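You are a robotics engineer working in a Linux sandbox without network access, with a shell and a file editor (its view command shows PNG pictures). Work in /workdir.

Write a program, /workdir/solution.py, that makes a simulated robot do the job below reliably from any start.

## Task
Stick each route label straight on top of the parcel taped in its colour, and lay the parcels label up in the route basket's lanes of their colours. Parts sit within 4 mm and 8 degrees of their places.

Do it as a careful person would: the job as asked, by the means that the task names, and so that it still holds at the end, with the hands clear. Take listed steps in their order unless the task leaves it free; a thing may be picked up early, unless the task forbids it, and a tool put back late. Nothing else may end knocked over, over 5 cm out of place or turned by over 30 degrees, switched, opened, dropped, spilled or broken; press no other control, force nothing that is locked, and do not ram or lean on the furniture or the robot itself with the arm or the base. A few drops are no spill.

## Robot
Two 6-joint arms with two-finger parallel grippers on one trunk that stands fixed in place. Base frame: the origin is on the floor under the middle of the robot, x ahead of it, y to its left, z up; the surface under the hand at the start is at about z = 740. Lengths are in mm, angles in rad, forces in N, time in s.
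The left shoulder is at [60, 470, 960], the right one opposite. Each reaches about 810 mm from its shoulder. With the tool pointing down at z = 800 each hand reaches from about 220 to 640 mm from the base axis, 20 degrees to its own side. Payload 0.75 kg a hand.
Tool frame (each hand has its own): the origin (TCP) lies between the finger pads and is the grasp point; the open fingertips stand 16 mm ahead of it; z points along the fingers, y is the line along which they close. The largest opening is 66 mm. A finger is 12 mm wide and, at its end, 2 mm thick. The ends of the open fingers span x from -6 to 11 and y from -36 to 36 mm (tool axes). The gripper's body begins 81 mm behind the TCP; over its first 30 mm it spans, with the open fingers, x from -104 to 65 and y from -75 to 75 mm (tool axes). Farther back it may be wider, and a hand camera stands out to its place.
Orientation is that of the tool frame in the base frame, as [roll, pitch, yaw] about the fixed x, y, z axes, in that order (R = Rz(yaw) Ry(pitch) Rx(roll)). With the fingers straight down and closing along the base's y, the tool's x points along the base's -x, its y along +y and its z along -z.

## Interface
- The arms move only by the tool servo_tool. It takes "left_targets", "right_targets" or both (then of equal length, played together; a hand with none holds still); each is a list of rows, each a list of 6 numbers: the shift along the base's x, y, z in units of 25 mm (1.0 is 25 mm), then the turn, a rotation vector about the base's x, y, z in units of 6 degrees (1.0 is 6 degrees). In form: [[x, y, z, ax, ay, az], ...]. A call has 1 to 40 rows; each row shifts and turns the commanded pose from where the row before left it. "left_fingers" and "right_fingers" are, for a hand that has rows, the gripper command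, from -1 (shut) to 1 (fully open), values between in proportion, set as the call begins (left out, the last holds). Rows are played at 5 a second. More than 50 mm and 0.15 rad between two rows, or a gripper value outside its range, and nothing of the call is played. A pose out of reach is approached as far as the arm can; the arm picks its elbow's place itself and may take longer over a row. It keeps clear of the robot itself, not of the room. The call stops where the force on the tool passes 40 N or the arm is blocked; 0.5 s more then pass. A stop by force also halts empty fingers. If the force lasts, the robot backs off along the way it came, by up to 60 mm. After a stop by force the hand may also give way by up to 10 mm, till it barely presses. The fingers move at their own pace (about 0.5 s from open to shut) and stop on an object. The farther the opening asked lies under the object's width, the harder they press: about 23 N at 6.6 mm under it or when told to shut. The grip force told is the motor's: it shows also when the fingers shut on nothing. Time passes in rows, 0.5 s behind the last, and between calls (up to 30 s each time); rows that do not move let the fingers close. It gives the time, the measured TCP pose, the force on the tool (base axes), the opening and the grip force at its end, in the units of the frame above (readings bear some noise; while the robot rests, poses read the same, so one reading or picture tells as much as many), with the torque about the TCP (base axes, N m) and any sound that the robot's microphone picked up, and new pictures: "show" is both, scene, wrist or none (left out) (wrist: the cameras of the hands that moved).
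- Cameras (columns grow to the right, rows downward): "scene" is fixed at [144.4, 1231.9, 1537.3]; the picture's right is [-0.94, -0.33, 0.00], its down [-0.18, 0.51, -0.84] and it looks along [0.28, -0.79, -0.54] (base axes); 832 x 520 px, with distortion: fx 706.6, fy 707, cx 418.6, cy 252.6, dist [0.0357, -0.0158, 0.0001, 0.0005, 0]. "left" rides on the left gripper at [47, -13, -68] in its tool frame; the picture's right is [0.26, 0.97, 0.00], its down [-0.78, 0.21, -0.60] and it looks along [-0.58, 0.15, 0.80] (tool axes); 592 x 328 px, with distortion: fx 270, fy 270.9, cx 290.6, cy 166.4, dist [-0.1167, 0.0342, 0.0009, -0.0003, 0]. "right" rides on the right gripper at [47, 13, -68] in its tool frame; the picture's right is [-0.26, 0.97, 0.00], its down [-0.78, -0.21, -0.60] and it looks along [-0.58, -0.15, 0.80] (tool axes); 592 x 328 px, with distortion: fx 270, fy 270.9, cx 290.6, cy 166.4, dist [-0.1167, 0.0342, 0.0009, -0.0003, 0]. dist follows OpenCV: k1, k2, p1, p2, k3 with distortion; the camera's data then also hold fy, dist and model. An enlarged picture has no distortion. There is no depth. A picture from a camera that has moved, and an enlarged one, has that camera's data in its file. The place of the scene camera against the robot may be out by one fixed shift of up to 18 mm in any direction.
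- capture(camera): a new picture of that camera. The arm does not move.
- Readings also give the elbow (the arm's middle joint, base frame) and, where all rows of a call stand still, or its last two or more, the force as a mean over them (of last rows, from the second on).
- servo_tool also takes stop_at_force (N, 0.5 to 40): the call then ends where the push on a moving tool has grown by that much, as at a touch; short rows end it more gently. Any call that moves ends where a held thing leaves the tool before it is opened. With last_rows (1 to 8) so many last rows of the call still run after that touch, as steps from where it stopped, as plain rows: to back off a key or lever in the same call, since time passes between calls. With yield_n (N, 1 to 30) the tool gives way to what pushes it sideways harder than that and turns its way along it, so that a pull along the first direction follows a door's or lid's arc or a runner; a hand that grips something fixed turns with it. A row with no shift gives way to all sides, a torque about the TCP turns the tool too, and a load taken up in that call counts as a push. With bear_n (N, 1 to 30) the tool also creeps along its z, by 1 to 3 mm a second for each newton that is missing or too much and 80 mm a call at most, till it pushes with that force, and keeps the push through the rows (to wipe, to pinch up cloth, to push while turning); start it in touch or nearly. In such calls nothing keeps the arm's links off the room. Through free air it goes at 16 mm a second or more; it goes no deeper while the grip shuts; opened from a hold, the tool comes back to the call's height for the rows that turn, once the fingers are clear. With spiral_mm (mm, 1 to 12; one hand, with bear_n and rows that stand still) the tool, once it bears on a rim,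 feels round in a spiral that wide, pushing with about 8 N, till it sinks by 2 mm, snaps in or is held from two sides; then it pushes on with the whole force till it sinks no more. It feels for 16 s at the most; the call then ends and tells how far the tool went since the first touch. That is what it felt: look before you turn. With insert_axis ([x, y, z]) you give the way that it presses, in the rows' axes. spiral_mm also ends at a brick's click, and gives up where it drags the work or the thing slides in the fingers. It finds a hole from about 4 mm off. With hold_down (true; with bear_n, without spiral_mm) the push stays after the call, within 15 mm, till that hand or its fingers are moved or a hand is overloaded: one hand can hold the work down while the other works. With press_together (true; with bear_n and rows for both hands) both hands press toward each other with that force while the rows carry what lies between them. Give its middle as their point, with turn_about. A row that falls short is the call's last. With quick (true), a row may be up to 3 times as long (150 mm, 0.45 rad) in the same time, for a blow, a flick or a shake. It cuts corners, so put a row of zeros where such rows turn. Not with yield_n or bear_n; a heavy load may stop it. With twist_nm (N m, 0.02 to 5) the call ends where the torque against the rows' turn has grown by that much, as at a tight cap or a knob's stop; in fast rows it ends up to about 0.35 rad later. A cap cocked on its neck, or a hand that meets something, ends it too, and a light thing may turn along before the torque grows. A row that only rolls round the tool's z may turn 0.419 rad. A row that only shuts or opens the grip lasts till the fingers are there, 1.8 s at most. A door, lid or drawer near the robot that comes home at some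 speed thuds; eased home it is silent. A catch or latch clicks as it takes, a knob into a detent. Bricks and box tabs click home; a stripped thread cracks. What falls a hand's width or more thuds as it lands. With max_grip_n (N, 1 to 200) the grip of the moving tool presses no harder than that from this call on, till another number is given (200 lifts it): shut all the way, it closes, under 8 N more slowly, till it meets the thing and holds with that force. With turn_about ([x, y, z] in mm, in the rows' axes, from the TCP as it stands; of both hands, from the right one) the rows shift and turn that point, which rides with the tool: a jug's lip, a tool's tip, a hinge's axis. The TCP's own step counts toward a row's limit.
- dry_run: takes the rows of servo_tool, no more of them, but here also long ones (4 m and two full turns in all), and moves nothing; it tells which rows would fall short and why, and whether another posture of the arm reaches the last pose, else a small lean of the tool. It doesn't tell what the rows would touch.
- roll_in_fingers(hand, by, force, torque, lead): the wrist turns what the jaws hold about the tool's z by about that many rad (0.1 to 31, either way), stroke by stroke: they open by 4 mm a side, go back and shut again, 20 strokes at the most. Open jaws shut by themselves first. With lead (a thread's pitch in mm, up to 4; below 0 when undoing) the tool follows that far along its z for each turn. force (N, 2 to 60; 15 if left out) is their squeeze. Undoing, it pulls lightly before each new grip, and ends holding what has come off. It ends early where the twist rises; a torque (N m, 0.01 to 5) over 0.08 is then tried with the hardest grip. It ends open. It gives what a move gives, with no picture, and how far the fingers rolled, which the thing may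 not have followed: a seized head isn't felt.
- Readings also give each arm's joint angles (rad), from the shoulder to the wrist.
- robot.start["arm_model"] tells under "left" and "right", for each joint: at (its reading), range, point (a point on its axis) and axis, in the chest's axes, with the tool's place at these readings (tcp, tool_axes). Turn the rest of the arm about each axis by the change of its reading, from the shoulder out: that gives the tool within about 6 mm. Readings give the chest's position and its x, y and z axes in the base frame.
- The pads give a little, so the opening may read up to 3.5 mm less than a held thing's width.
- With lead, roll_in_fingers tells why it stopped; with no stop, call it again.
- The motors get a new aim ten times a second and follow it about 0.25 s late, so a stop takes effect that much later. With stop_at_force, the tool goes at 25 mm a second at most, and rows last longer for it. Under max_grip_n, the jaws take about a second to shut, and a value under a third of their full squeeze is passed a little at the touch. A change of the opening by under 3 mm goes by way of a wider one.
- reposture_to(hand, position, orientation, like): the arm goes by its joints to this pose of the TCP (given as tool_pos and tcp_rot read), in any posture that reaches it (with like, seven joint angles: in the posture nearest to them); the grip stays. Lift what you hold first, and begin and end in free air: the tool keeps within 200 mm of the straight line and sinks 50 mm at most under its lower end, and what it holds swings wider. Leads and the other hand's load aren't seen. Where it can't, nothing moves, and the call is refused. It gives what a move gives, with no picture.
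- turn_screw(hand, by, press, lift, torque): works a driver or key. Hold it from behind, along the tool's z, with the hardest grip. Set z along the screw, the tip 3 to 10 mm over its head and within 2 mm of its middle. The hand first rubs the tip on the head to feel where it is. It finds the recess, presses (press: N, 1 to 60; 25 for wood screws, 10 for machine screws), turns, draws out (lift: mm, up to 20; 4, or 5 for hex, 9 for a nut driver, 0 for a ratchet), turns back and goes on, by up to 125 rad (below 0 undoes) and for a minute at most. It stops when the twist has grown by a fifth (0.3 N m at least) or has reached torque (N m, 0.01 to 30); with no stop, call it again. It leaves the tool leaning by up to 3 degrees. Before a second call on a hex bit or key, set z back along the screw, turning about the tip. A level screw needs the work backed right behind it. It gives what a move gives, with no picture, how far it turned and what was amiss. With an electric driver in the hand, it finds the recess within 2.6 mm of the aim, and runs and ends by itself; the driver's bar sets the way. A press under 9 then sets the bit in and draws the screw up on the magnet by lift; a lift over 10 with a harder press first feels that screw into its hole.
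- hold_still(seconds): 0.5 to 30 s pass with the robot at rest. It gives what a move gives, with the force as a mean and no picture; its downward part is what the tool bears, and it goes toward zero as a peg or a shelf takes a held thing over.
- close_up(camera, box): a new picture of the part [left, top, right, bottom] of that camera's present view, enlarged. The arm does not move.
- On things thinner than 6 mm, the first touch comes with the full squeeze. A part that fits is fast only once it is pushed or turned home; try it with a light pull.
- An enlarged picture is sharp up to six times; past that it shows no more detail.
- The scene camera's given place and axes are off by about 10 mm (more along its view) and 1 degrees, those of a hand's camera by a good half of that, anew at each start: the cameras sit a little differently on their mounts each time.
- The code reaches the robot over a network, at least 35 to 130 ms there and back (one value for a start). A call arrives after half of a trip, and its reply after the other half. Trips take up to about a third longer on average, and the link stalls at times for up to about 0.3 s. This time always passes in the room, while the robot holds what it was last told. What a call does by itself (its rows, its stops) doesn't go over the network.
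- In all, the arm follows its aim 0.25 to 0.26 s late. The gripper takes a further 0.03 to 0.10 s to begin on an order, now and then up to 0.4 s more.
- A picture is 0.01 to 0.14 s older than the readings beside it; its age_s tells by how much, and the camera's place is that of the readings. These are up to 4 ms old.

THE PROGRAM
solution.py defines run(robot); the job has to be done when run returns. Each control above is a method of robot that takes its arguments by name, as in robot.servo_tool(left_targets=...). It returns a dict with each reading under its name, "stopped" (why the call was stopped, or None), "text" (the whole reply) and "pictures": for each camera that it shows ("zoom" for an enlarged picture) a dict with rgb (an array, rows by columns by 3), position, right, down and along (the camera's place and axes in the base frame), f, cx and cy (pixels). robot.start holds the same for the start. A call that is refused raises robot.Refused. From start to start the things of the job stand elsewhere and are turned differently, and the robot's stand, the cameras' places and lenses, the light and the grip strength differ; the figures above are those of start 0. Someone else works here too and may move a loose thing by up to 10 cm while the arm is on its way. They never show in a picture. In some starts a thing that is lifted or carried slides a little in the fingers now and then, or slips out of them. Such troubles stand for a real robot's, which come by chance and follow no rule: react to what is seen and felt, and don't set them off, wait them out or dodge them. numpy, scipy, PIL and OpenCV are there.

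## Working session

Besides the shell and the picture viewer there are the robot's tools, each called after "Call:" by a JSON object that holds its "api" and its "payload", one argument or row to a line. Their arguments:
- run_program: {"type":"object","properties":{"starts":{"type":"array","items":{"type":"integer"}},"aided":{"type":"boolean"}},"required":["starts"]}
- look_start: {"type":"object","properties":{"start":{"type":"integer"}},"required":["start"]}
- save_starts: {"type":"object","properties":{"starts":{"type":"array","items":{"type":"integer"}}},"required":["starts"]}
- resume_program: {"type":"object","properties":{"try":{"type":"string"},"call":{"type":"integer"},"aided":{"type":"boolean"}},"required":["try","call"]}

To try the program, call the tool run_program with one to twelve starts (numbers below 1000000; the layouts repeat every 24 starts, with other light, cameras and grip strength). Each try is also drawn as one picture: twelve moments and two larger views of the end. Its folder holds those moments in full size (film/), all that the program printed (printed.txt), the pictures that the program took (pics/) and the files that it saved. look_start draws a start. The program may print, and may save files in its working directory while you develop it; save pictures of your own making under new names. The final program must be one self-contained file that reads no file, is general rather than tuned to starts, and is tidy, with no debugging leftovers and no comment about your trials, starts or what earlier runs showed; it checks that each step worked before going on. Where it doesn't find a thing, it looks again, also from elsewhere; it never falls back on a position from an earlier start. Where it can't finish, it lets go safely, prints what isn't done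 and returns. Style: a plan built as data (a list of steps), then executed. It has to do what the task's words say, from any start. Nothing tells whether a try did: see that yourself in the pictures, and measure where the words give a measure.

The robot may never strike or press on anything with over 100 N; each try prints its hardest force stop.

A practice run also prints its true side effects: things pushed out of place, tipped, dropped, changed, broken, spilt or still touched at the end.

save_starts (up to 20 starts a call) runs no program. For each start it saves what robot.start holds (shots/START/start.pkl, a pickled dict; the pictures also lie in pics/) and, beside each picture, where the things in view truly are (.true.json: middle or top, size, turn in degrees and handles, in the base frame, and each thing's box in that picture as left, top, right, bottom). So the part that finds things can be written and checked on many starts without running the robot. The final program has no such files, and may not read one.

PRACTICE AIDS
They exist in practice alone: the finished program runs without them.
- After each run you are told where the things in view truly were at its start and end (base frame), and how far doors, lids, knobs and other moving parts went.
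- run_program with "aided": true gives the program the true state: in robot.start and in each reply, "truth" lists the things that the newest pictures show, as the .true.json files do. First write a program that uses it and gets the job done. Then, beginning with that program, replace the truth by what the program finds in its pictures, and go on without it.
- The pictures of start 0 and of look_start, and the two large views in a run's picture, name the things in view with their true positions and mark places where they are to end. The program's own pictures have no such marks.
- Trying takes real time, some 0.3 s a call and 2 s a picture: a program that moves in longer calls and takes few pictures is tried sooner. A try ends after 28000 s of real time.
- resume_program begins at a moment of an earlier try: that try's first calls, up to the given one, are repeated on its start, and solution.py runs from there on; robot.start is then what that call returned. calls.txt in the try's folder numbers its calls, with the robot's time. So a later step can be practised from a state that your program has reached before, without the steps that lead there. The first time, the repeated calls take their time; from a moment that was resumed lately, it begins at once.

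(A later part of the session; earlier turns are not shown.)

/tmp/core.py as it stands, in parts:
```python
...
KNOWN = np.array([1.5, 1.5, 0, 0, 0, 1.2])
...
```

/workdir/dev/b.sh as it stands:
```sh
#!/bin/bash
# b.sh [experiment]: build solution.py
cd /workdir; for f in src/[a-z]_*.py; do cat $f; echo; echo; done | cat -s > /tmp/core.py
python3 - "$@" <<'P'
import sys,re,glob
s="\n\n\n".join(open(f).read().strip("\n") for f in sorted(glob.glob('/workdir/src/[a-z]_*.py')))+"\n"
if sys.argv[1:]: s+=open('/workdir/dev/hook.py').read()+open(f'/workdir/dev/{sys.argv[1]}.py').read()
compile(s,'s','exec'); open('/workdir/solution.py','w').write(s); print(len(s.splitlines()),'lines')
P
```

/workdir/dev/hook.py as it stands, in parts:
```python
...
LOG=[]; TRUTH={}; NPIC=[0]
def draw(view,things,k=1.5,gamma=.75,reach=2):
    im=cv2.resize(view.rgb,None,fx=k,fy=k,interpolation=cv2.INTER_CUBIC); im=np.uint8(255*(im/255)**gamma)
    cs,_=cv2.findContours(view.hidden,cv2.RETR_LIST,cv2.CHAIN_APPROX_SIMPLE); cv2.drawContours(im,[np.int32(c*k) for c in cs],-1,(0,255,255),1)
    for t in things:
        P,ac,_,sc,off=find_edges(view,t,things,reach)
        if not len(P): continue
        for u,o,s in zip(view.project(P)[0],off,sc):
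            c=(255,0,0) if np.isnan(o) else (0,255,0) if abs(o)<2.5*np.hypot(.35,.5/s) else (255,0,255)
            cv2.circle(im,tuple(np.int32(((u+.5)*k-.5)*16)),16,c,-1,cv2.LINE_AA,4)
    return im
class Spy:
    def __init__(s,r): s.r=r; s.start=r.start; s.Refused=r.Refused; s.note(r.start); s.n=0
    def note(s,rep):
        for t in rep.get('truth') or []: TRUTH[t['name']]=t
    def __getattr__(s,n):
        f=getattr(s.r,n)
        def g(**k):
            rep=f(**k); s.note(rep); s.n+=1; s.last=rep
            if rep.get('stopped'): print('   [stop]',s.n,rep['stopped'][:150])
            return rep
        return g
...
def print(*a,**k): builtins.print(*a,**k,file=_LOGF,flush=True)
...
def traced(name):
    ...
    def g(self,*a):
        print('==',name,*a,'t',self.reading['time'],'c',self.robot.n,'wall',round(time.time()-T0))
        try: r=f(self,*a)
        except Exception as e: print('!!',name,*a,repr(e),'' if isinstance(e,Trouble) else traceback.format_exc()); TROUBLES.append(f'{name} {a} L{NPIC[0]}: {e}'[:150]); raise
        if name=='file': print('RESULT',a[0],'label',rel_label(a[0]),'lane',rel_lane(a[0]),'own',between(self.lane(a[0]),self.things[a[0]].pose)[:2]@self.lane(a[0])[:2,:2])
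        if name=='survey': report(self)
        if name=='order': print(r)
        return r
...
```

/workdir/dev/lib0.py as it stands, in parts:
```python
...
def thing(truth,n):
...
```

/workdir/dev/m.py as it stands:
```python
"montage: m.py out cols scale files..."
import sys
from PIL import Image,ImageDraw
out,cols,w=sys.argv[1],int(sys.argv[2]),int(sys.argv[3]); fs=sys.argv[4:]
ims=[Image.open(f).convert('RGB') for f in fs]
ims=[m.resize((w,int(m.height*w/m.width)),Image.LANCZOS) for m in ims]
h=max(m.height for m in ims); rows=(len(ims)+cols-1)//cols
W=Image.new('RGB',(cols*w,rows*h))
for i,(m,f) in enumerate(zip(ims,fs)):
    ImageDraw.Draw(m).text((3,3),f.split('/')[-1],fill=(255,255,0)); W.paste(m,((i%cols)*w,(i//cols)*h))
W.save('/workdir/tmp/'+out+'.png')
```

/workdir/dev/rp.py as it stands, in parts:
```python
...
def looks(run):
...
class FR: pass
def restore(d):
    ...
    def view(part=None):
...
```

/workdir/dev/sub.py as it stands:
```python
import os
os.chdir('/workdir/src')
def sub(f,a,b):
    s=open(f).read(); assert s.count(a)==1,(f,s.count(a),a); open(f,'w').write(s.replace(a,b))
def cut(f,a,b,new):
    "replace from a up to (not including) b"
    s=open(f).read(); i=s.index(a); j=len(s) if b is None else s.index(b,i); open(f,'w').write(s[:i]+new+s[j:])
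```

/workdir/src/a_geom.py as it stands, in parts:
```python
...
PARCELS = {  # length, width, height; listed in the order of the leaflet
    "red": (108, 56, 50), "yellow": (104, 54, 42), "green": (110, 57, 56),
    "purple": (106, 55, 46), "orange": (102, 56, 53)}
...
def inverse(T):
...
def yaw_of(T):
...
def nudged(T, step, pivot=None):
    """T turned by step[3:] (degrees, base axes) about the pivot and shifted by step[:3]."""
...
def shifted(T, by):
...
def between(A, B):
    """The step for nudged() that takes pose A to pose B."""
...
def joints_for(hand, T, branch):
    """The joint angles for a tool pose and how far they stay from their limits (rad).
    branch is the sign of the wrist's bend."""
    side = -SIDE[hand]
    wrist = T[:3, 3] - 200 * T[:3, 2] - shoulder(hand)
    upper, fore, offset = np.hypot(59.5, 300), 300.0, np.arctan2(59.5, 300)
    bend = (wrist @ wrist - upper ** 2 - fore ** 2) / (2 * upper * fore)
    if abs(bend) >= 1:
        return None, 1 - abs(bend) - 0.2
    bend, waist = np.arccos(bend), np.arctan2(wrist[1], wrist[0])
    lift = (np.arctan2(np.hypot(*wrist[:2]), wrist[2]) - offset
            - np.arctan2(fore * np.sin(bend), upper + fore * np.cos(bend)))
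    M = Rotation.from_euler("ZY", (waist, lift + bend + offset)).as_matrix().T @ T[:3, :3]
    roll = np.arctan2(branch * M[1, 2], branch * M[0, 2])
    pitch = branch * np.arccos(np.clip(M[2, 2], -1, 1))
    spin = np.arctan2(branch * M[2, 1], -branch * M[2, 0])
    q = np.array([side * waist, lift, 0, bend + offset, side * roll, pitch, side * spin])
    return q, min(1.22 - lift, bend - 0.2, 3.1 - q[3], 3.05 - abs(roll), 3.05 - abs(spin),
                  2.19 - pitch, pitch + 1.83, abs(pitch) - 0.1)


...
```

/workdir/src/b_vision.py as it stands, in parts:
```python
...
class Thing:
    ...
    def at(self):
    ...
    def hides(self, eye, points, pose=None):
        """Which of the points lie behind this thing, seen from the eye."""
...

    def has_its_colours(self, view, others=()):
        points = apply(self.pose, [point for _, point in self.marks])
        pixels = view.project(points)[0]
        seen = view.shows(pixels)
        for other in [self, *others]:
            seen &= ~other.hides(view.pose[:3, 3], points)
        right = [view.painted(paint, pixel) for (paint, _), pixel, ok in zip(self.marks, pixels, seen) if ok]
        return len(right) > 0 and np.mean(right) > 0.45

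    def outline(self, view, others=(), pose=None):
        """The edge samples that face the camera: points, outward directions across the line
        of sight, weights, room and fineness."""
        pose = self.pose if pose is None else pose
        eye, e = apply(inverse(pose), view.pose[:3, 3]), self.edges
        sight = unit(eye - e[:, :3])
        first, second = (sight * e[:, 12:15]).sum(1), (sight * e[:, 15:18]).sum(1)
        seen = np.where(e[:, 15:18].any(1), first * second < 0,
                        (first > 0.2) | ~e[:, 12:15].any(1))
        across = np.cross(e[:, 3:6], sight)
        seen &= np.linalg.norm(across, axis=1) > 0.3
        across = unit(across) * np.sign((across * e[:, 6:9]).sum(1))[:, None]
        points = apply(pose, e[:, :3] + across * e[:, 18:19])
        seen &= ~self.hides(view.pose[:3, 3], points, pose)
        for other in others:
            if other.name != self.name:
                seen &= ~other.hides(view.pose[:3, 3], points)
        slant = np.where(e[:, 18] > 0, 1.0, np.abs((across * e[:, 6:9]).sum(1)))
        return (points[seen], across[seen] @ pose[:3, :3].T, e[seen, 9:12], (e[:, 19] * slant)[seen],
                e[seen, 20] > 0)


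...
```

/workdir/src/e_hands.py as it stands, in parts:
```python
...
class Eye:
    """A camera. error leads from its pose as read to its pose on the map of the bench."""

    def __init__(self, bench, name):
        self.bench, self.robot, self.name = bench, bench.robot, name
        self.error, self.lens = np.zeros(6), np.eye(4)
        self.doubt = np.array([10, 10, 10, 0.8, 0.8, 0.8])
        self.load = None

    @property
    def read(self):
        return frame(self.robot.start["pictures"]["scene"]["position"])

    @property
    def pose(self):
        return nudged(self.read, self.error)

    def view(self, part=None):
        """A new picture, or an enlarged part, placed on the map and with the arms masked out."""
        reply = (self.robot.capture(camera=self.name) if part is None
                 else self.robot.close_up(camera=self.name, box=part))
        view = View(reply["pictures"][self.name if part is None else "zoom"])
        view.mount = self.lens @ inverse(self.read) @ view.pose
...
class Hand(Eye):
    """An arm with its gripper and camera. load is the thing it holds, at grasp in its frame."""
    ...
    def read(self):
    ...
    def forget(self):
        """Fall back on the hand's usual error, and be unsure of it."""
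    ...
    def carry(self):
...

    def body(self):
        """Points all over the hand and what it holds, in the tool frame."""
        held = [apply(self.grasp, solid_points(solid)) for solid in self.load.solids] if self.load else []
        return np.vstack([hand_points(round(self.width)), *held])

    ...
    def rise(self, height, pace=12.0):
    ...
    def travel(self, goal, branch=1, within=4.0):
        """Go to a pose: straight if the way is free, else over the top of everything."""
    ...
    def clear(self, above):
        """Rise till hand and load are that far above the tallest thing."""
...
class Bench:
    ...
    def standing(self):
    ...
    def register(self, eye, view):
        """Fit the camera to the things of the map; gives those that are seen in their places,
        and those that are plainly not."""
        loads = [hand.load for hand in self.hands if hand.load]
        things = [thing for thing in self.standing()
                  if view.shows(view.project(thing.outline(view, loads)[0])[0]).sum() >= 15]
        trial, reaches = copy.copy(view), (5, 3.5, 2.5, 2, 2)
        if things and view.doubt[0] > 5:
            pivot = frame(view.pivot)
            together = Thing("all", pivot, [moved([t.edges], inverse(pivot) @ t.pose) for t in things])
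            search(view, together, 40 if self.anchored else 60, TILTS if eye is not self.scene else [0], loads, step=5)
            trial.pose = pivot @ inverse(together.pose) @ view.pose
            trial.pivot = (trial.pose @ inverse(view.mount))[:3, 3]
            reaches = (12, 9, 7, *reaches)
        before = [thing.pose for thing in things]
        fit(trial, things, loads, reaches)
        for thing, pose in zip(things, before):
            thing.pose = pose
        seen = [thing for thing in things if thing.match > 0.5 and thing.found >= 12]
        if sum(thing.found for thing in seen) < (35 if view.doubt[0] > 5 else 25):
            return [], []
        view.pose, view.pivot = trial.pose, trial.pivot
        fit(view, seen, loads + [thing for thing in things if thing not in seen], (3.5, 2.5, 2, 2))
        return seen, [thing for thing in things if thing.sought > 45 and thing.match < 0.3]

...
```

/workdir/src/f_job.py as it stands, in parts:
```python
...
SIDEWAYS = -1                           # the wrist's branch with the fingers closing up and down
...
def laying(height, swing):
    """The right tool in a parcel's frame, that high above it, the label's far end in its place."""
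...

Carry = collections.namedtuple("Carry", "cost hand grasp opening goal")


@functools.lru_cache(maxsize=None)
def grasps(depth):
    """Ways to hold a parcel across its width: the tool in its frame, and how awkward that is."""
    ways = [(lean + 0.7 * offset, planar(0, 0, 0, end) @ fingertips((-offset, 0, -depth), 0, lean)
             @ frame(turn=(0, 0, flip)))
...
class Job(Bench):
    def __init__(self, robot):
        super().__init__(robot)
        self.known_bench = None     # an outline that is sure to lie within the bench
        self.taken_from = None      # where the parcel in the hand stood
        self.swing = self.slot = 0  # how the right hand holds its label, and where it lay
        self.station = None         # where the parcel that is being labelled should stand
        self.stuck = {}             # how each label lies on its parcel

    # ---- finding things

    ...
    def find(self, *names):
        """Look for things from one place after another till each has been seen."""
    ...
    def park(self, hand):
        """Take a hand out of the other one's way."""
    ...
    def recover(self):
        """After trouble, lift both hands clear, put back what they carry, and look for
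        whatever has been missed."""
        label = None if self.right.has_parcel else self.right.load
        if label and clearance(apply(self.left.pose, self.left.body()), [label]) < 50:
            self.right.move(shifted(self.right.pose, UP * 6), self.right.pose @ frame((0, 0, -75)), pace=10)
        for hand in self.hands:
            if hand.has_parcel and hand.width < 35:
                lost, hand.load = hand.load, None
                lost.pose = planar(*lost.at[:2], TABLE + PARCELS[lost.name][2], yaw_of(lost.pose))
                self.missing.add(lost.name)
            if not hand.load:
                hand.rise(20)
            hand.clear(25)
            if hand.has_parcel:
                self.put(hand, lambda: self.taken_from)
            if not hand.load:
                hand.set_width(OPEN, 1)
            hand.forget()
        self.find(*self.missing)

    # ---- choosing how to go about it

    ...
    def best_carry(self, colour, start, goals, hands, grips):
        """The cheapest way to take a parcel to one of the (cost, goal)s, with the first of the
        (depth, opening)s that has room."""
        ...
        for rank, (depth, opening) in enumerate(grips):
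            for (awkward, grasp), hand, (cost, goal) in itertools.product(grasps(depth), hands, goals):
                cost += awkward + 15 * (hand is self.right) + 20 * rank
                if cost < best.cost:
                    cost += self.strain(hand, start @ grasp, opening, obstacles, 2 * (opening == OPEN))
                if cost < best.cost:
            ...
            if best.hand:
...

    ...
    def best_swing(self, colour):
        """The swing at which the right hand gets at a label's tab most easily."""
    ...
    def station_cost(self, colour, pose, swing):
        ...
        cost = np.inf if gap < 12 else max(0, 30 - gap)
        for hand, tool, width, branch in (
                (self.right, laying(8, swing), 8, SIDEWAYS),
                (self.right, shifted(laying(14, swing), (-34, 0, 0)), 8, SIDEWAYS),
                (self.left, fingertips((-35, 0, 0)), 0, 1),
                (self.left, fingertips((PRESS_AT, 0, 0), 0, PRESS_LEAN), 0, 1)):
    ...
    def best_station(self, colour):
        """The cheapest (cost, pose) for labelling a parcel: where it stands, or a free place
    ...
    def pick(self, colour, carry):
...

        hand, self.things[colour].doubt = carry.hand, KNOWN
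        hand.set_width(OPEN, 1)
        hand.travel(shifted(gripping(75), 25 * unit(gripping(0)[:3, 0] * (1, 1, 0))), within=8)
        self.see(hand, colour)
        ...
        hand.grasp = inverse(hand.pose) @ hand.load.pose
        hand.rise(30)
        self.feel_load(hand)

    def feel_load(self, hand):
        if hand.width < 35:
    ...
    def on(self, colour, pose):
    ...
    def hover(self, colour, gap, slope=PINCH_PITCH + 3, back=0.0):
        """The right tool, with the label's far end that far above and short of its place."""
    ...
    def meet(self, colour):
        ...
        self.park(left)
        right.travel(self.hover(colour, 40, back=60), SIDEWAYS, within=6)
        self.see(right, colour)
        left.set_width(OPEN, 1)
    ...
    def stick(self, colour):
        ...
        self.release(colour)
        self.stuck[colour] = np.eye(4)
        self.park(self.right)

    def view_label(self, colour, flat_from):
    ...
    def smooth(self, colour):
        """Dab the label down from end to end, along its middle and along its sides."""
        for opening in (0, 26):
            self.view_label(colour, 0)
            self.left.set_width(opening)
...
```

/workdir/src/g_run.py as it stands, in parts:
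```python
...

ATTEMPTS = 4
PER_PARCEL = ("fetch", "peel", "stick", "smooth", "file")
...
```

View /workdir/tmp/a.png

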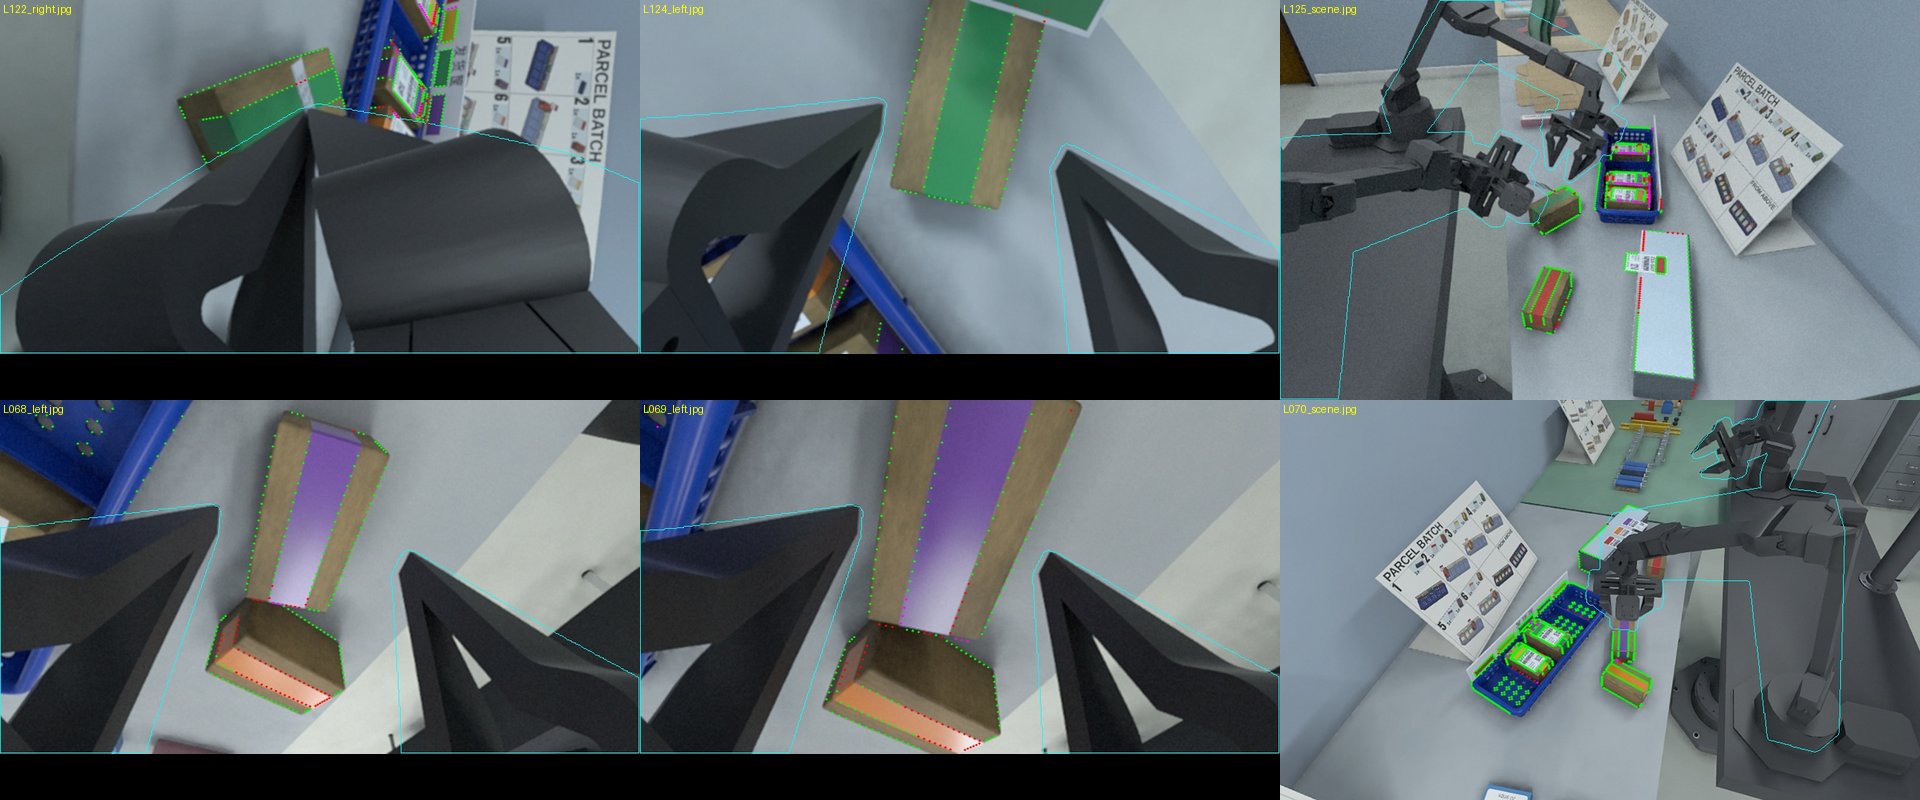

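```bash
cd /workdir; nproc; cp -r src tmp/src_036; cat > dev/ev.py <<'E'
"replay all map looks of runs; saves match per thing"
import sys,multiprocessing as mp,re
exec(open('/workdir/dev/rp.py').read())
cv2.setNumThreads(1)
def one(run):
    L=looks(run); log=open(glob.glob(f'/workdir/runs/{run}')[0]+'/log.txt').read(); out={}
    for n in map(int,re.findall(r' L(\d+) c\d+ \w+ missed',log)):
        if n not in L or L[n]['pic'] is None: continue
        job,eye=restore(L[n]); v=eye.view()
        seen,absent=job.register(eye,v)
        out[n]=(eye.name,{t.name:(t.match,t.found,t.sought,t in seen,t in absent,t.pose) for t in job.standing() if t in seen or t in absent},v.pose)
    return run,out
if __name__=='__main__':
    runs=[os.path.basename(r) for r in sorted(glob.glob('/workdir/runs/'+sys.argv[2]+'*'))]
    with mp.Pool(int(os.cpu_count())) as p: pickle.dump(dict(p.map(one,runs,1)),open(f'/workdir/tmp/{sys.argv[1]}.pkl','wb'))
E
export OMP_NUM_THREADS=1 OPENBLAS_NUM_THREADS=1; time python3 dev/ev.py ev0 036_
```

```text
2
real	2m4.328s
user	3m45.093s
sys	0m1.530s
```

```bash
cd /workdir; ls -la tmp/ev0.pkl; diff -r src tmp/src_036 && echo same; python3 - <<'E'
exec(open('/workdir/dev/sub.py').read())
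sub('b_vision.py','''        seen &= ~self.hides(view.pose[:3, 3], points, pose)
        for other in others:
            if other.name != self.name:
                seen &= ~other.hides(view.pose[:3, 3], points)
''','''        eye, rounded = view.pose[:3, 3], e[:, 18] > 0
        seen &= ~self.hides(eye, points, pose)
        for other in others:
            if other.name != self.name:
                alike = self.name in PARCELS and other.name in PARCELS   # card does not show against card
                seen &= ~other.hides(eye, points + 2 * (points - eye) * (alike & rounded)[:, None])
''')
sub('b_vision.py','slant = np.where(e[:, 18] > 0, 1.0,','slant = np.where(rounded, 1.0,')
E
export OMP_NUM_THREADS=1 OPENBLAS_NUM_THREADS=1; time python3 dev/ev.py ev1 036_; cat > dev/evc.py <<'E'
import pickle,sys,numpy as np
exec(open('/workdir/src/a_geom.py').read())
a,b=(pickle.load(open(f'/workdir/tmp/{n}.pkl','rb')) for n in sys.argv[1:3])
ma,mb,d=[],[],[]
for r in a:
    for n in a[r]:
        (e,ta,va),(_,tb,vb)=a[r][n],b[r][n]
        sa,sb=({k for k,v in t.items() if v[3]} for t in (ta,tb))
        aa,ab=({k for k,v in t.items() if v[4]} for t in (ta,tb))
        if sa-sb or ab!=aa: print(r,n,e,'lost',{k:np.round(ta[k][:3],2).tolist() for k in sa-sb},'absent',aa,ab)
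        for k in sa&sb:
            if k in PARCELS:
                ma.append(ta[k][0]);mb.append(tb[k][0])
                if e!='scene': d.append((np.linalg.norm((inverse(va)@ta[k][5])[:3,3]-(inverse(vb)@tb[k][5])[:3,3]),r,n,k,ta[k][1]))
        if sb-sa: ma.append(np.nan); mb.append(np.nan)
print('gained',np.isnan(ma).sum(),np.nanpercentile(ma,[1,5,10,25,50]).round(2),np.nanpercentile(mb,[1,5,10,25,50]).round(2))
d.sort(reverse=True); print(np.percentile([x[0] for x in d],[50,90,99]),[(round(x[0],1),*x[1:]) for x in d[:12]])
print(b['036_start6'][8][1]['red'][:3],b['036_start6'][17][1]['red'][:3],b['036_start9'][69][1]['purple'][:3])
E
python3 dev/evc.py ev0 ev1
```

```text
-rw-r--r-- 1 agent agent 967681 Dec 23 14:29 tmp/ev0.pkl
same
036_start0 180 left lost {'purple': [0.58, 56.0, 73.0]} absent set() set()
036_start10 9 left lost {'green': [0.88, 16.0, 17.0]} absent set() set()
036_start10 10 left lost {'green': [0.65, 13.0, 17.0]} absent set() set()
036_start10 30 left lost {} absent {'green'} set()
036_start13 90 left lost {'yellow': [0.7, 12.0, 15.0]} absent set() set()
036_start13 160 left lost {} absent {'yellow'} set()
036_start13 168 left lost {'purple': [0.56, 52.0, 69.0]} absent set() set()
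036_start14 110 scene lost {} absent {'orange'} set()
036_start14 111 scene lost {} absent {'orange'} set()
036_start14 125 scene lost {} absent {'orange'} set()
036_start14 144 left lost {} absent {'purple'} set()
036_start14 148 scene lost {} absent {'orange'} set()
036_start14 153 right lost {} absent {'purple'} set()
036_start14 173 left lost {'yellow': [0.58, 43.0, 54.0]} absent set() set()
036_start14 176 left lost {'yellow': [0.63, 60.0, 72.0]} absent set() set()
036_start14 177 left lost {'yellow': [0.57, 25.0, 45.0]} absent set() set()
036_start14 181 left lost {} absent {'green'} set()
036_start14 183 left lost {'purple': [0.63, 56.0, 74.0]} absent set() set()
036_start14 185 left lost {} absent {'purple'} set()
036_start14 186 left lost {} absent {'purple'} set()
036_start14 187 left lost {} absent {'purple'} set()
036_start14 188 left lost {} absent {'purple'} set()
036_start15 171 left lost {} absent {'yellow'} set()
036_start16 164 left lost {'yellow': [0.56, 44.0, 56.0]} absent set() set()
036_start16 167 left lost {'yellow': [0.55, 47.0, 60.0]} absent set() set()
036_start16 168 left lost {'yellow': [0.6, 44.0, 54.0]} absent set() set()
036_start16 171 left lost {'yellow': [0.52, 37.0, 49.0]} absent set() set()
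036_start16 176 left lost {'yellow': [0.61, 49.0, 60.0]} absent set() set()
036_start18 167 left lost {'purple': [0.51, 45.0, 61.0]} absent set() set()
036_start18 172 left lost {} absent set() {'purple'}
036_start3 92 left lost {} absent {'yellow'} set()
036_start3 134 right lost {'purple': [0.61, 56.0, 92.0]} absent set() set()
036_start3 135 right lost {'purple': [0.48, 13.0, 26.0]} absent set() set()
036_start3 156 left lost {'purple': [0.56, 47.0, 63.0]} absent set() set()
036_start3 164 left lost {} absent {'purple'} set()
036_start3 165 left lost {'yellow': [0.58, 41.0, 54.0]} absent set() set()
036_start4 155 left lost {'yellow': [0.59, 59.0, 74.0]} absent set() set()
036_start4 156 left lost {'yellow': [0.54, 40.0, 51.0]} absent set() set()
036_start4 159 left lost {'yellow': [0.58, 43.0, 54.0]} absent set() set()
036_start4 163 left lost {'yellow': [0.69, 39.0, 47.0]} absent set() set()
gained 98 [0.51 0.56 0.62 0.76 0.93] [0.52 0.6  0.68 0.83 0.95]
[0.         0.13928538 0.755462  ] [(np.float64(1.9), '036_start14', 183, 'green', 21), (np.float64(1.6), '036_start4', 107, 'yellow', 30), (np.float64(1.6), '036_start6', 11, 'purple', 112), (np.float64(1.4), '036_start9', 171, 'red', 15), (np.float64(1.3), '036_start6', 17, 'purple', 111), (np.float64(1.3), '036_start14', 169, 'orange', 96), (np.float64(1.3), '036_start13', 107, 'purple', 46), (np.float64(1.2), '036_start4', 139, 'yellow', 95), (np.float64(1.2), '036_start6', 11, 'orange', 80), (np.float64(1.1), '036_start9', 171, 'yellow', 75), (np.float64(1.1), '036_start6', 14, 'purple', 111), (np.float64(1.0), '036_start14', 170, 'purple', 57)]
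(np.float64(0.6313202247191011), 69, 89) (np.float64(0.5407407407407407), 70, 90) (np.float64(0.825), 72, 80)
real	2m16.426s
user	4m3.369s
sys	0m1.737s
```

```bash
cd /workdir; cat > /tmp/t.py <<'E'
exec(open('/workdir/dev/rp.py').read())
src=open('/workdir/dev/hook.py').read(); exec(src[src.index('def draw'):src.index('class Spy')])
fs=[]
for run,n in (('036_start4',155),('036_start16',168),('036_start18',172),('036_start6',17)):
    job,eye=restore(looks(run)[n]); v=eye.view(); seen,absent=job.register(eye,v)
    print(run,n,[(t.name,round(t.match,2),t.found,t.sought) for t in job.standing()])
    cv2.imwrite(f'/tmp/{run}_{n}.png',draw(v,job.standing(),k=1.6)[...,::-1]); fs.append(f'/tmp/{run}_{n}.png')
os.system('python3 /workdir/dev/m.py a 2 947 '+' '.join(fs))
E
python3 /tmp/t.py
```

```text
036_start4 155 [('basket', np.float64(0.88), 86, 100), ('red', np.float64(1.0), 44, 44), ('yellow', np.float64(0.45), 49, 64), ('green', 0.0, 0, 0), ('purple', np.float64(0.75), 107, 117), ('orange', np.float64(0.93), 105, 107), ('dispenser', 0.0, 0, 0)]
036_start16 168 [('basket', np.float64(0.38), 3, 8), ('dispenser', np.float64(0.79), 23, 25), ('red', np.float64(1.0), 9, 9), ('yellow', np.float64(0.36), 34, 44), ('purple', np.float64(0.79), 60, 70), ('orange', np.float64(0.61), 28, 34)]
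036_start18 172 [('basket', np.float64(0.97), 80, 93), ('red', np.float64(1.0), 90, 90), ('yellow', np.float64(0.47), 100, 119), ('green', np.float64(0.78), 115, 133), ('purple', np.float64(0.3), 38, 53), ('orange', np.float64(1.0), 48, 48), ('dispenser', np.float64(0.26), 13, 20)]
036_start6 17 [('basket', np.float64(0.83), 197, 236), ('dispenser', np.float64(0.95), 270, 276), ('green', np.float64(0.94), 132, 139), ('yellow', np.float64(1.0), 5, 5), ('purple', np.float64(0.94), 111, 113), ('orange', np.float64(0.89), 73, 82), ('red', np.float64(0.54), 70, 90)]
```

View /workdir/tmp/a.png

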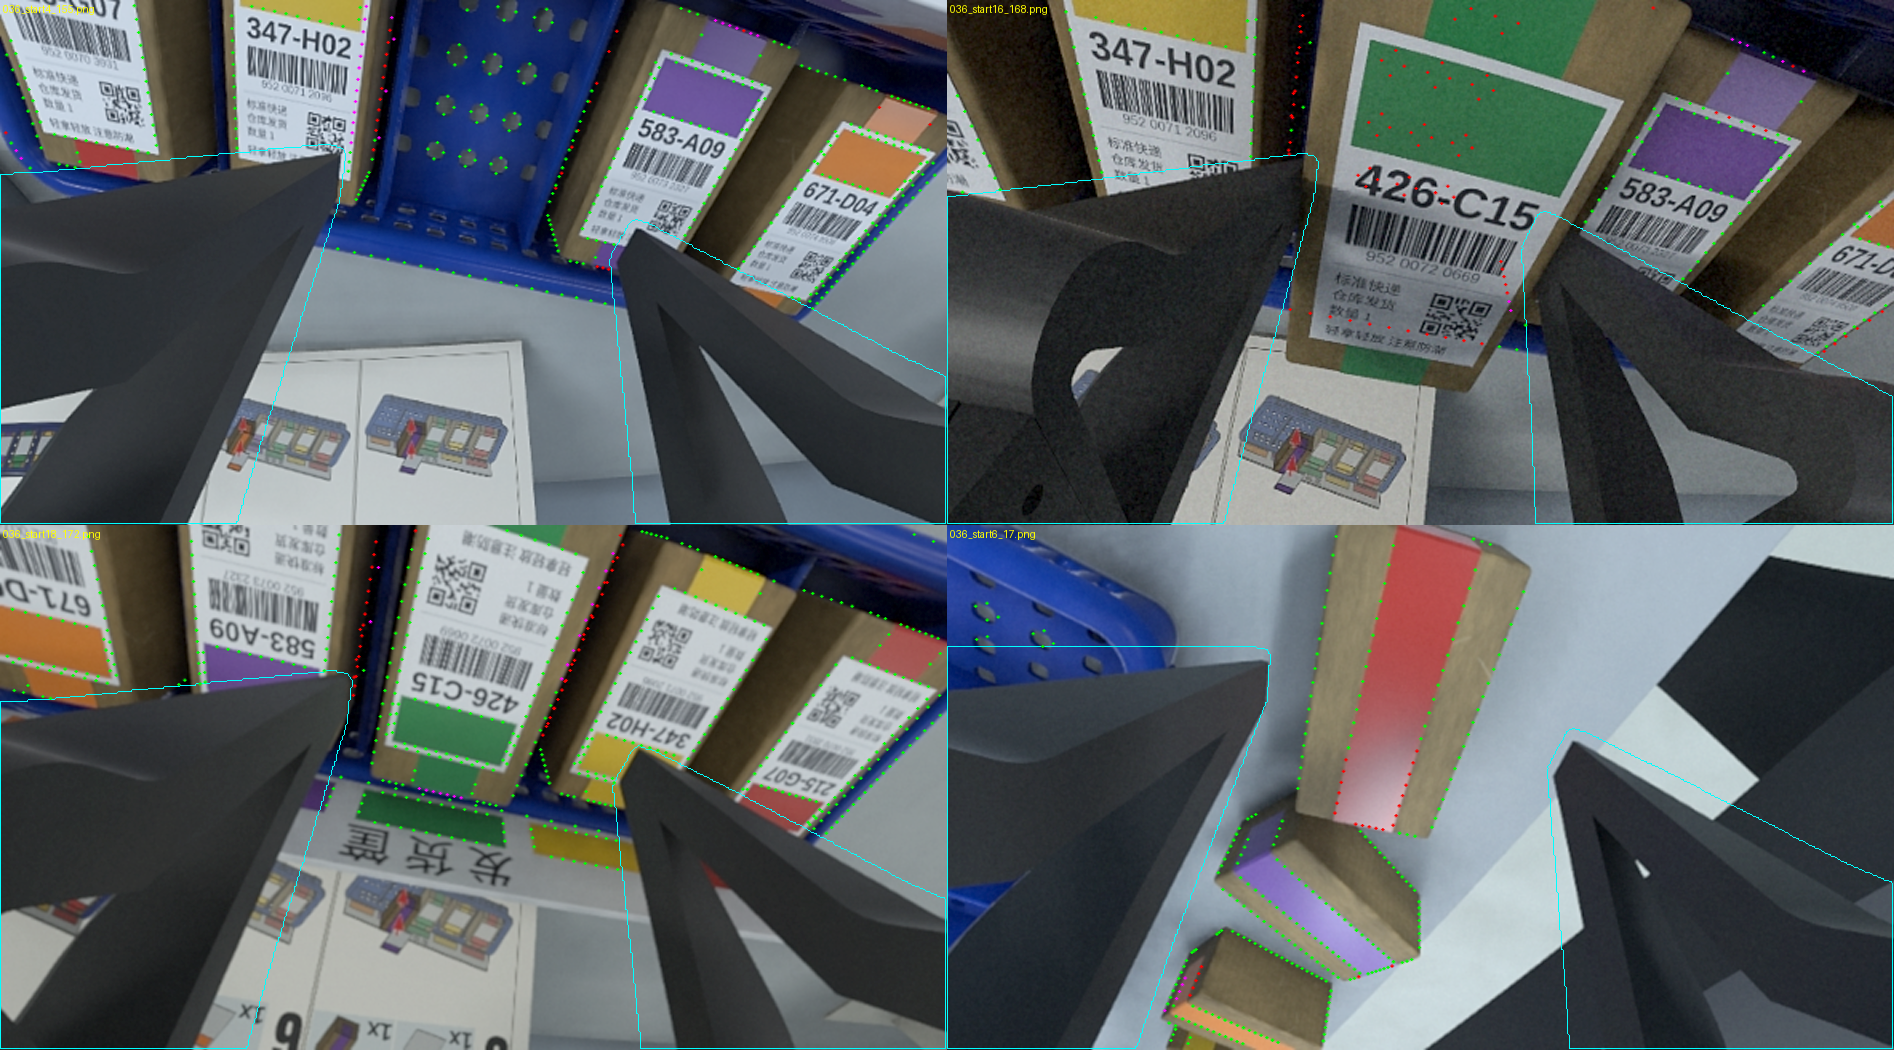

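```bash
cd /workdir; python3 - <<'E'
exec(open('/workdir/dev/sub.py').read())
sub('b_vision.py','''    def has_its_colours(self''','''    @property
    def fits(self):
        """Glare or shade may take some edges away, as long as most of them are there."""
        return self.found >= 12 and self.match > (0.35 if self.found > 0.7 * self.sought else 0.5)

    def has_its_colours(self''')
sub('e_hands.py','seen = [thing for thing in things if thing.match > 0.5 and thing.found >= 12]','seen = [thing for thing in things if thing.fits]')
E
cat > /tmp/t.py <<'E'
exec(open('/workdir/dev/rp.py').read())
import re
np.set_printoptions(precision=1,suppress=True)
for run in sorted(glob.glob('/workdir/runs/036_*')+glob.glob('/workdir/runs/032_*')):
    name=os.path.basename(run); L=looks(name); log=open(run+'/log.txt').read(); out=[]
    for c,n in re.findall(r'== stick (\w+).*\n(?:   .*\n)* L(\d+) c\d+ right',log):
        job,eye=restore(L[int(n)]); p=job.things[c]; q=job.right.joints
        out.append(f'({p.at[0]:.0f},{p.at[1]:.0f},{yaw_of(p.pose):.0f}) s{job.swing if 0 else L[int(n)]["job"]["swing"]} {q[4]:.1f},{q[5]:.2f},{q[6]:.1f}')
    print(name[4:],' | '.join(out))
E
python3 /tmp/t.py
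```

```text
start0 (421,120,31) s0 1.9,-0.57,0.1 | (420,121,30) s0 1.9,-0.60,0.1 | (420,121,30) s0 1.9,-0.59,0.1
start11 (362,158,61) s-10 2.1,-0.29,-0.6 | (360,159,60) s-20 1.7,-0.59,-0.1 | (360,181,61) s-10 1.6,-0.35,0.0 | (402,121,31) s0 1.9,-0.64,-0.0 | (380,62,29) s0 1.7,-0.66,0.3
start16 (421,102,30) s0 1.9,-0.52,0.1 | (420,120,30) s0 1.9,-0.58,0.0 | (422,119,29) s0 1.9,-0.58,-0.0 | (421,102,30) s0 1.9,-0.49,0.0
start17 (312,3,81) s0 -1.4,-0.45,2.6 | (382,21,45) s-10 1.5,-0.50,0.4 | (360,18,75) s0 -1.3,-0.47,2.5 | (360,20,75) s0 -1.4,-0.43,2.6 | (363,18,76) s0 -1.5,-0.40,2.7
start22 (381,180,45) s0 2.1,-0.45,-0.3 | (382,181,45) s0 2.0,-0.44,-0.2 | (422,103,30) s0 1.8,-0.59,0.2 | (420,102,30) s0 1.8,-0.58,0.2 | (380,120,29) s0 1.9,-0.69,0.1
start5 (381,120,31) s0 1.9,-0.67,0.1 | (402,139,15) s10 2.1,-0.76,0.1 | (381,116,28) s0 2.0,-0.71,0.1 | (382,162,30) s0 2.1,-0.73,-0.1 | (421,120,31) s0 2.0,-0.62,-0.0
start0 (420,121,30) s0 1.9,-0.58,0.1 | (379,140,30) s0 1.9,-0.68,0.1 | (424,121,30) s0 1.9,-0.56,0.1 | (419,119,30) s0 2.0,-0.58,0.0 | (341,1,46) s20 -0.7,-0.40,2.3
start10 (420,102,45) s0 1.7,-0.24,-0.1 | (440,79,60) s10 -1.9,-0.33,-3.1
start12 (382,60,30) s0 1.8,-0.62,0.4 | (381,79,30) s0 1.9,-0.62,0.2 | (382,81,30) s0 1.9,-0.64,0.2 | (379,60,30) s10 1.5,-0.38,0.6 | (340,20,75) s0 -1.2,-0.35,2.6
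start13 (380,99,30) s0 1.9,-0.60,0.2 | (399,119,30) s0 2.0,-0.59,0.1 | (380,79,29) s0 1.9,-0.60,0.2 | (401,121,30) s0 2.1,-0.63,0.0 | (379,42,30) s0 1.8,-0.56,0.3
start14 (401,120,15) s0 2.1,-0.95,0.1 | (361,178,45) s0 2.0,-0.43,-0.2 | (362,181,45) s0 2.0,-0.41,-0.1 | (400,157,29) s10 1.9,-0.43,0.1 | (396,153,30) s10 2.0,-0.46,-0.0 | (381,62,30) s0 1.8,-0.57,0.3
start15 (403,162,31) s10 2.1,-0.41,-0.2 | (379,180,46) s0 2.1,-0.40,-0.3 | (381,181,46) s0 1.9,-0.37,-0.1 | (383,163,46) s0 1.9,-0.36,-0.1 | (400,161,14) s20 2.0,-0.54,0.1
start16 (421,100,30) s0 1.9,-0.52,0.1 | (401,98,30) s0 1.8,-0.57,0.2 | (421,120,30) s0 1.9,-0.56,0.0 | (420,120,31) s0 2.0,-0.53,-0.1 | (420,99,29) s0 1.9,-0.53,0.1
start18 (363,141,46) s0 1.9,-0.33,0.0 | (359,140,45) s0 1.8,-0.36,0.1 | (359,159,45) s0 1.9,-0.40,-0.0 | (362,158,45) s0 2.0,-0.39,-0.1 | (301,0,74) s0 -0.9,-0.39,2.3
start3 (382,78,30) s0 1.9,-0.64,0.2 | (378,80,30) s0 1.9,-0.62,0.2 | (360,62,45) s0 1.5,-0.35,0.4 | (380,101,30) s0 2.0,-0.67,0.1 | (356,61,44) s0 1.5,-0.38,0.4
start4 (321,58,90) s0 -1.8,-0.55,2.8 | (322,38,90) s0 -1.6,-0.56,2.6 | (359,19,75) s0 -1.2,-0.40,2.4 | (379,42,29) s0 1.7,-0.60,0.3 | (359,21,75) s0 -1.4,-0.38,2.5
start6 
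start9 (400,158,16) s20 2.1,-0.57,0.1 | (381,121,30) s0 2.0,-0.70,0.1 | (423,120,29) s0 2.1,-0.68,0.0 | (399,101,30) s10 1.9,-0.39,0.1 | (380,121,30) s0 2.0,-0.69,0.0
```

```bash
cd /workdir; python3 - <<'E'
exec(open('/workdir/dev/sub.py').read())
sub('a_geom.py','''    return q, min(1.22 - lift, bend - 0.2, 3.1 - q[3], 3.05 - abs(roll), 3.05 - abs(spin),
                  2.19 - pitch, pitch + 1.83, abs(pitch) - 0.1)''','''    twist = (3.05 - max(abs(roll), abs(spin))) * abs(np.sin(pitch))   # a straight wrist spins fast
    return q, min(1.22 - lift, bend - 0.2, 3.1 - q[3], 2.19 - pitch, pitch + 1.83, abs(pitch) - 0.1, twist)''')
sub('e_hands.py','''    def body(self):''','''    def easy_branch(self, pose):
        """The wrist's branch in which the last joint is nearer to its middle at a pose."""
        joints = joints_for(self.name, nudged(pose, -self.error), 1)[0]
        return 1 if joints is not None and abs(joints[6]) < np.pi / 2 else -1

    def body(self):''')
sub('f_job.py','''        for hand, tool, width, branch in (
                (self.right, laying(8, swing), 8, SIDEWAYS),
                (self.right, shifted(laying(14, swing), (-34, 0, 0)), 8, SIDEWAYS),
''','''        easy = self.right.easy_branch(pose @ laying(8, swing))
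        for hand, tool, width, branch in (
                (self.right, laying(8, swing), 8, easy),
                (self.right, shifted(laying(8, swing), (-34, 0, 6)), 8, easy),
                (self.right, shifted(laying(8, swing), (-20, 0, 25)), 8, easy),
''')
sub('f_job.py','''        right.travel(self.hover(colour, 40, back=60), SIDEWAYS, within=6)
''','''        branch = right.easy_branch(self.on(colour, laying(8, self.swing)))
        right.travel(self.hover(colour, 40, back=60), branch, within=6)
''')
sub('f_job.py','''        self.stuck[colour] = np.eye(4)
        self.park(self.right)
''','''        self.stuck[colour] = np.eye(4)
''')
sub('f_job.py','''along its middle and along its sides."""
''','''along its middle and along its sides."""
        self.park(self.right)
''')
sub('f_job.py','''            hand.forget()
        self.find(*self.missing)''','''            hand.forget()
        for hand in self.hands:
            self.park(hand)
        self.find(*self.missing)''')
sub('f_job.py','''"""After trouble, lift both hands clear, put back what they carry, and look for
        whatever has been missed."""''','''"""After trouble, put back what the hands carry, take them clear, and look for
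        whatever has been missed."""''')
sub('f_job.py','''Carry = collections.namedtuple("Carry", "cost hand grasp opening goal")
''','''Carry = collections.namedtuple("Carry", "cost hand grasp opening goal")


def approach(colour, hand, grasp):
    """Which hand comes at a parcel, and with its camera over which end."""
    return colour, hand.name, grasp[0, 0] > 0
''')
sub('f_job.py','''        self.stuck = {}             # how each label lies on its parcel
''','''        self.stuck = {}             # how each label lies on its parcel
        self.failed = collections.Counter()   # how often each approach has come to nothing
''')
sub('f_job.py','''                cost += awkward + 15 * (hand is self.right) + 20 * rank
''','''                cost += awkward + 15 * (hand is self.right) + 20 * rank
                cost += 50 * (self.failed[approach(colour, hand, grasp)] // 2)
''')
sub('f_job.py','''        hand, self.things[colour].doubt = carry.hand, KNOWN
''','''        hand, self.things[colour].doubt = carry.hand, KNOWN
        self.failed[approach(colour, hand, carry.grasp)] += 1
''')
sub('f_job.py','''        hand.rise(30)
        self.feel_load(hand)
''','''        hand.rise(30)
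        self.feel_load(hand)
        self.failed.clear()
''')
sub('g_run.py','ATTEMPTS = 4','ATTEMPTS = 5')
E
cat > /tmp/t.py <<'E'
exec(open('/workdir/dev/rp.py').read())
import re,multiprocessing as mp
np.set_printoptions(precision=1,suppress=True)
def one(run):
    name=os.path.basename(run); L=looks(name); log=open(run+'/log.txt').read(); out=[]
    for c,n in re.findall(r'== fetch (\w+).*\n L(\d+) c\d+ scene',log):
        job,eye=restore(L[int(n)]); job.__dict__.update(L[int(n)]['job']); cost,p=job.best_station(c)
        if p is None: out.append(c[:3]+' none'); continue
        T=p@laying(8,job.best_swing(c)); b=job.right.easy_branch(T); q,m=joints_for('right',nudged(T,-job.right.error),b)
        out.append(f'{c[:3]} {cost:.0f} ({p[0,3]:.0f},{p[1,3]:.0f},{yaw_of(p):.0f}) {q[4]:.1f},{q[5]:.2f},{q[6]:.1f}')
    return name[4:]+' '+' | '.join(out)
with mp.Pool(2) as P:
    for s in P.map(one,sorted(glob.glob('/workdir/runs/036_*')+glob.glob('/workdir/runs/032_start1[17]')),1): print(s)
E
export OMP_NUM_THREADS=1 OPENBLAS_NUM_THREADS=1; time python3 /tmp/t.py
```

```text
start11 pur 31 (360,160,60) 1.7,-0.32,-0.1 | yel 25 (360,160,60) 1.9,-0.52,-0.3 | ora 24 (360,180,60) 2.3,-0.38,-0.8 | gre 14 (400,120,30) 2.0,-0.58,-0.1 | red 47 (380,60,30) 1.6,-0.53,0.3
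start17 red 27 (360,0,90) 1.6,0.62,-0.7 | red 9 (312,4,81) 2.1,0.51,-1.0 | yel 19 (380,20,45) 1.2,-0.50,0.6 | pur 18 (360,20,75) 2.0,0.39,-0.8 | ora 20 (360,20,75) 2.0,0.40,-0.8 | gre 24 (360,20,75) 2.0,0.39,-0.8
start0 red 13 (380,80,30) 1.7,-0.55,0.4 | yel 13 (400,100,30) 1.7,-0.56,0.3 | yel 13 (400,120,30) 1.8,-0.57,0.2 | pur 16 (380,100,30) 1.7,-0.56,0.3 | ora 23 (380,80,30) 1.6,-0.57,0.4 | gre 23 (380,40,60) 1.9,0.54,-0.5
start10 ora 29 (400,120,90) 1.2,0.58,-0.1 | red 40 (460,80,60) 1.1,0.40,0.2 | red 36 (460,80,60) 1.1,0.38,0.2 | red 36 (460,80,60) 1.1,0.38,0.2 | red 36 (460,80,60) 1.1,0.38,0.2
start12 pur 20 (380,60,30) 1.6,-0.54,0.5 | red 20 (380,80,30) 1.7,-0.58,0.4 | ora 13 (380,80,30) 1.7,-0.58,0.4 | ora 13 (380,80,30) 1.7,-0.56,0.4 | gre 18 (380,60,30) 1.2,-0.38,0.9 | yel 24 (340,20,75) 2.5,0.46,-1.1
start13 red 13 (380,80,30) 1.7,-0.55,0.4 | yel 13 (400,120,30) 1.8,-0.54,0.3 | pur 17 (380,80,30) 1.6,-0.55,0.5 | ora 27 (380,60,30) 1.5,-0.54,0.6 | gre 21 (380,40,30) 1.5,-0.53,0.7
start14 yel 66 (400,120,15) 2.1,-0.89,0.1 | pur 18 (360,180,45) 2.0,-0.41,-0.2 | ora 18 (360,160,45) 1.9,-0.38,-0.0 | gre 15 (400,160,30) 2.0,-0.40,-0.0 | red 27 (380,60,30) 1.6,-0.53,0.5
start15 red 17 (400,160,30) 2.0,-0.40,-0.0 | yel 20 (380,180,45) 2.2,-0.38,-0.4 | pur 18 (380,180,45) 2.2,-0.37,-0.5 | pur 17 (380,180,45) 2.2,-0.38,-0.4 | ora 15 (380,160,45) 2.0,-0.38,-0.3 | gre 16 (380,100,60) 1.4,0.48,-0.0
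start16 red 12 (395,102,99) 1.2,0.75,-0.2 | yel 14 (400,100,30) 1.7,-0.49,0.2 | pur 14 (400,100,30) 1.8,-0.48,0.2 | ora 16 (400,100,30) 1.8,-0.48,0.1 | ora 16 (400,100,30) 1.8,-0.49,0.2 | gre none
start18 red 25 (360,180,45) 2.0,-0.41,-0.2 | red 14 (360,140,45) 1.7,-0.36,0.1 | yel 17 (360,140,45) 1.5,-0.34,0.4 | pur 16 (360,160,45) 1.7,-0.35,0.2 | ora 16 (360,160,45) 1.7,-0.36,0.2 | gre 22 (320,20,75) 2.5,0.49,-1.1
start3 red 17 (380,80,30) 1.7,-0.55,0.4 | yel 17 (380,80,30) 1.7,-0.56,0.4 | pur 15 (360,40,45) 1.0,-0.41,0.9 | ora 13 (380,100,30) 1.8,-0.62,0.3 | gre 22 (360,60,45) 1.2,-0.39,0.8
start4 pur 20 (320,100,90) 1.6,0.47,-0.5 | yel 20 (320,100,90) 1.4,0.47,-0.3 | red 27 (360,20,75) 2.0,0.37,-0.7 | ora 21 (380,40,30) 1.6,-0.51,0.4 | gre 27 (360,20,75) 1.9,0.37,-0.7
start6 red 40 (360,80,45) 1.2,-0.34,0.6 | red 40 (360,80,45) 1.2,-0.34,0.6 | red 40 (360,80,45) 1.2,-0.34,0.6 | red 40 (360,80,45) 1.2,-0.34,0.6
start9 gre 16 (360,140,60) 1.6,0.39,-0.1 | yel 16 (380,120,30) 1.9,-0.62,0.2 | pur 14 (400,140,30) 2.0,-0.65,0.1 | pur 13 (420,120,30) 2.0,-0.58,0.1 | red 21 (380,120,30) 1.7,-0.41,0.4 | ora 14 (380,140,30) 2.0,-0.68,0.1
real	2m30.875s
user	4m32.976s
sys	0m0.340s
```

```bash
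cd /workdir; grep -c "== stroke" runs/036_start16/log.txt; cat >> dev/hook.py <<'E'
_reach=Hand.reach
def reach_(self,*p,**k):
    try: _reach(self,*p,**k)
    except Trouble: print('      HELD',between(self.pose,p[-1]),self.joints.tolist(),self.bench.reading['text'][:700]); raise
Hand.reach=reach_
_rp=Hand.reposture
def rp_(self,pose,branch,splits=2):
    if splits<2: print('      [split]',self.name,self.robot.n,self.joints.tolist())
    _rp(self,pose,branch,splits)
Hand.reposture=rp_
E
sed -i "s/'' if isinstance(e,Trouble) else traceback.format_exc()/'' if isinstance(e,(Trouble,self.robot.Refused)) else traceback.format_exc()/" dev/hook.py; dev/b.sh x5
```

```text
2
1885 lines
```

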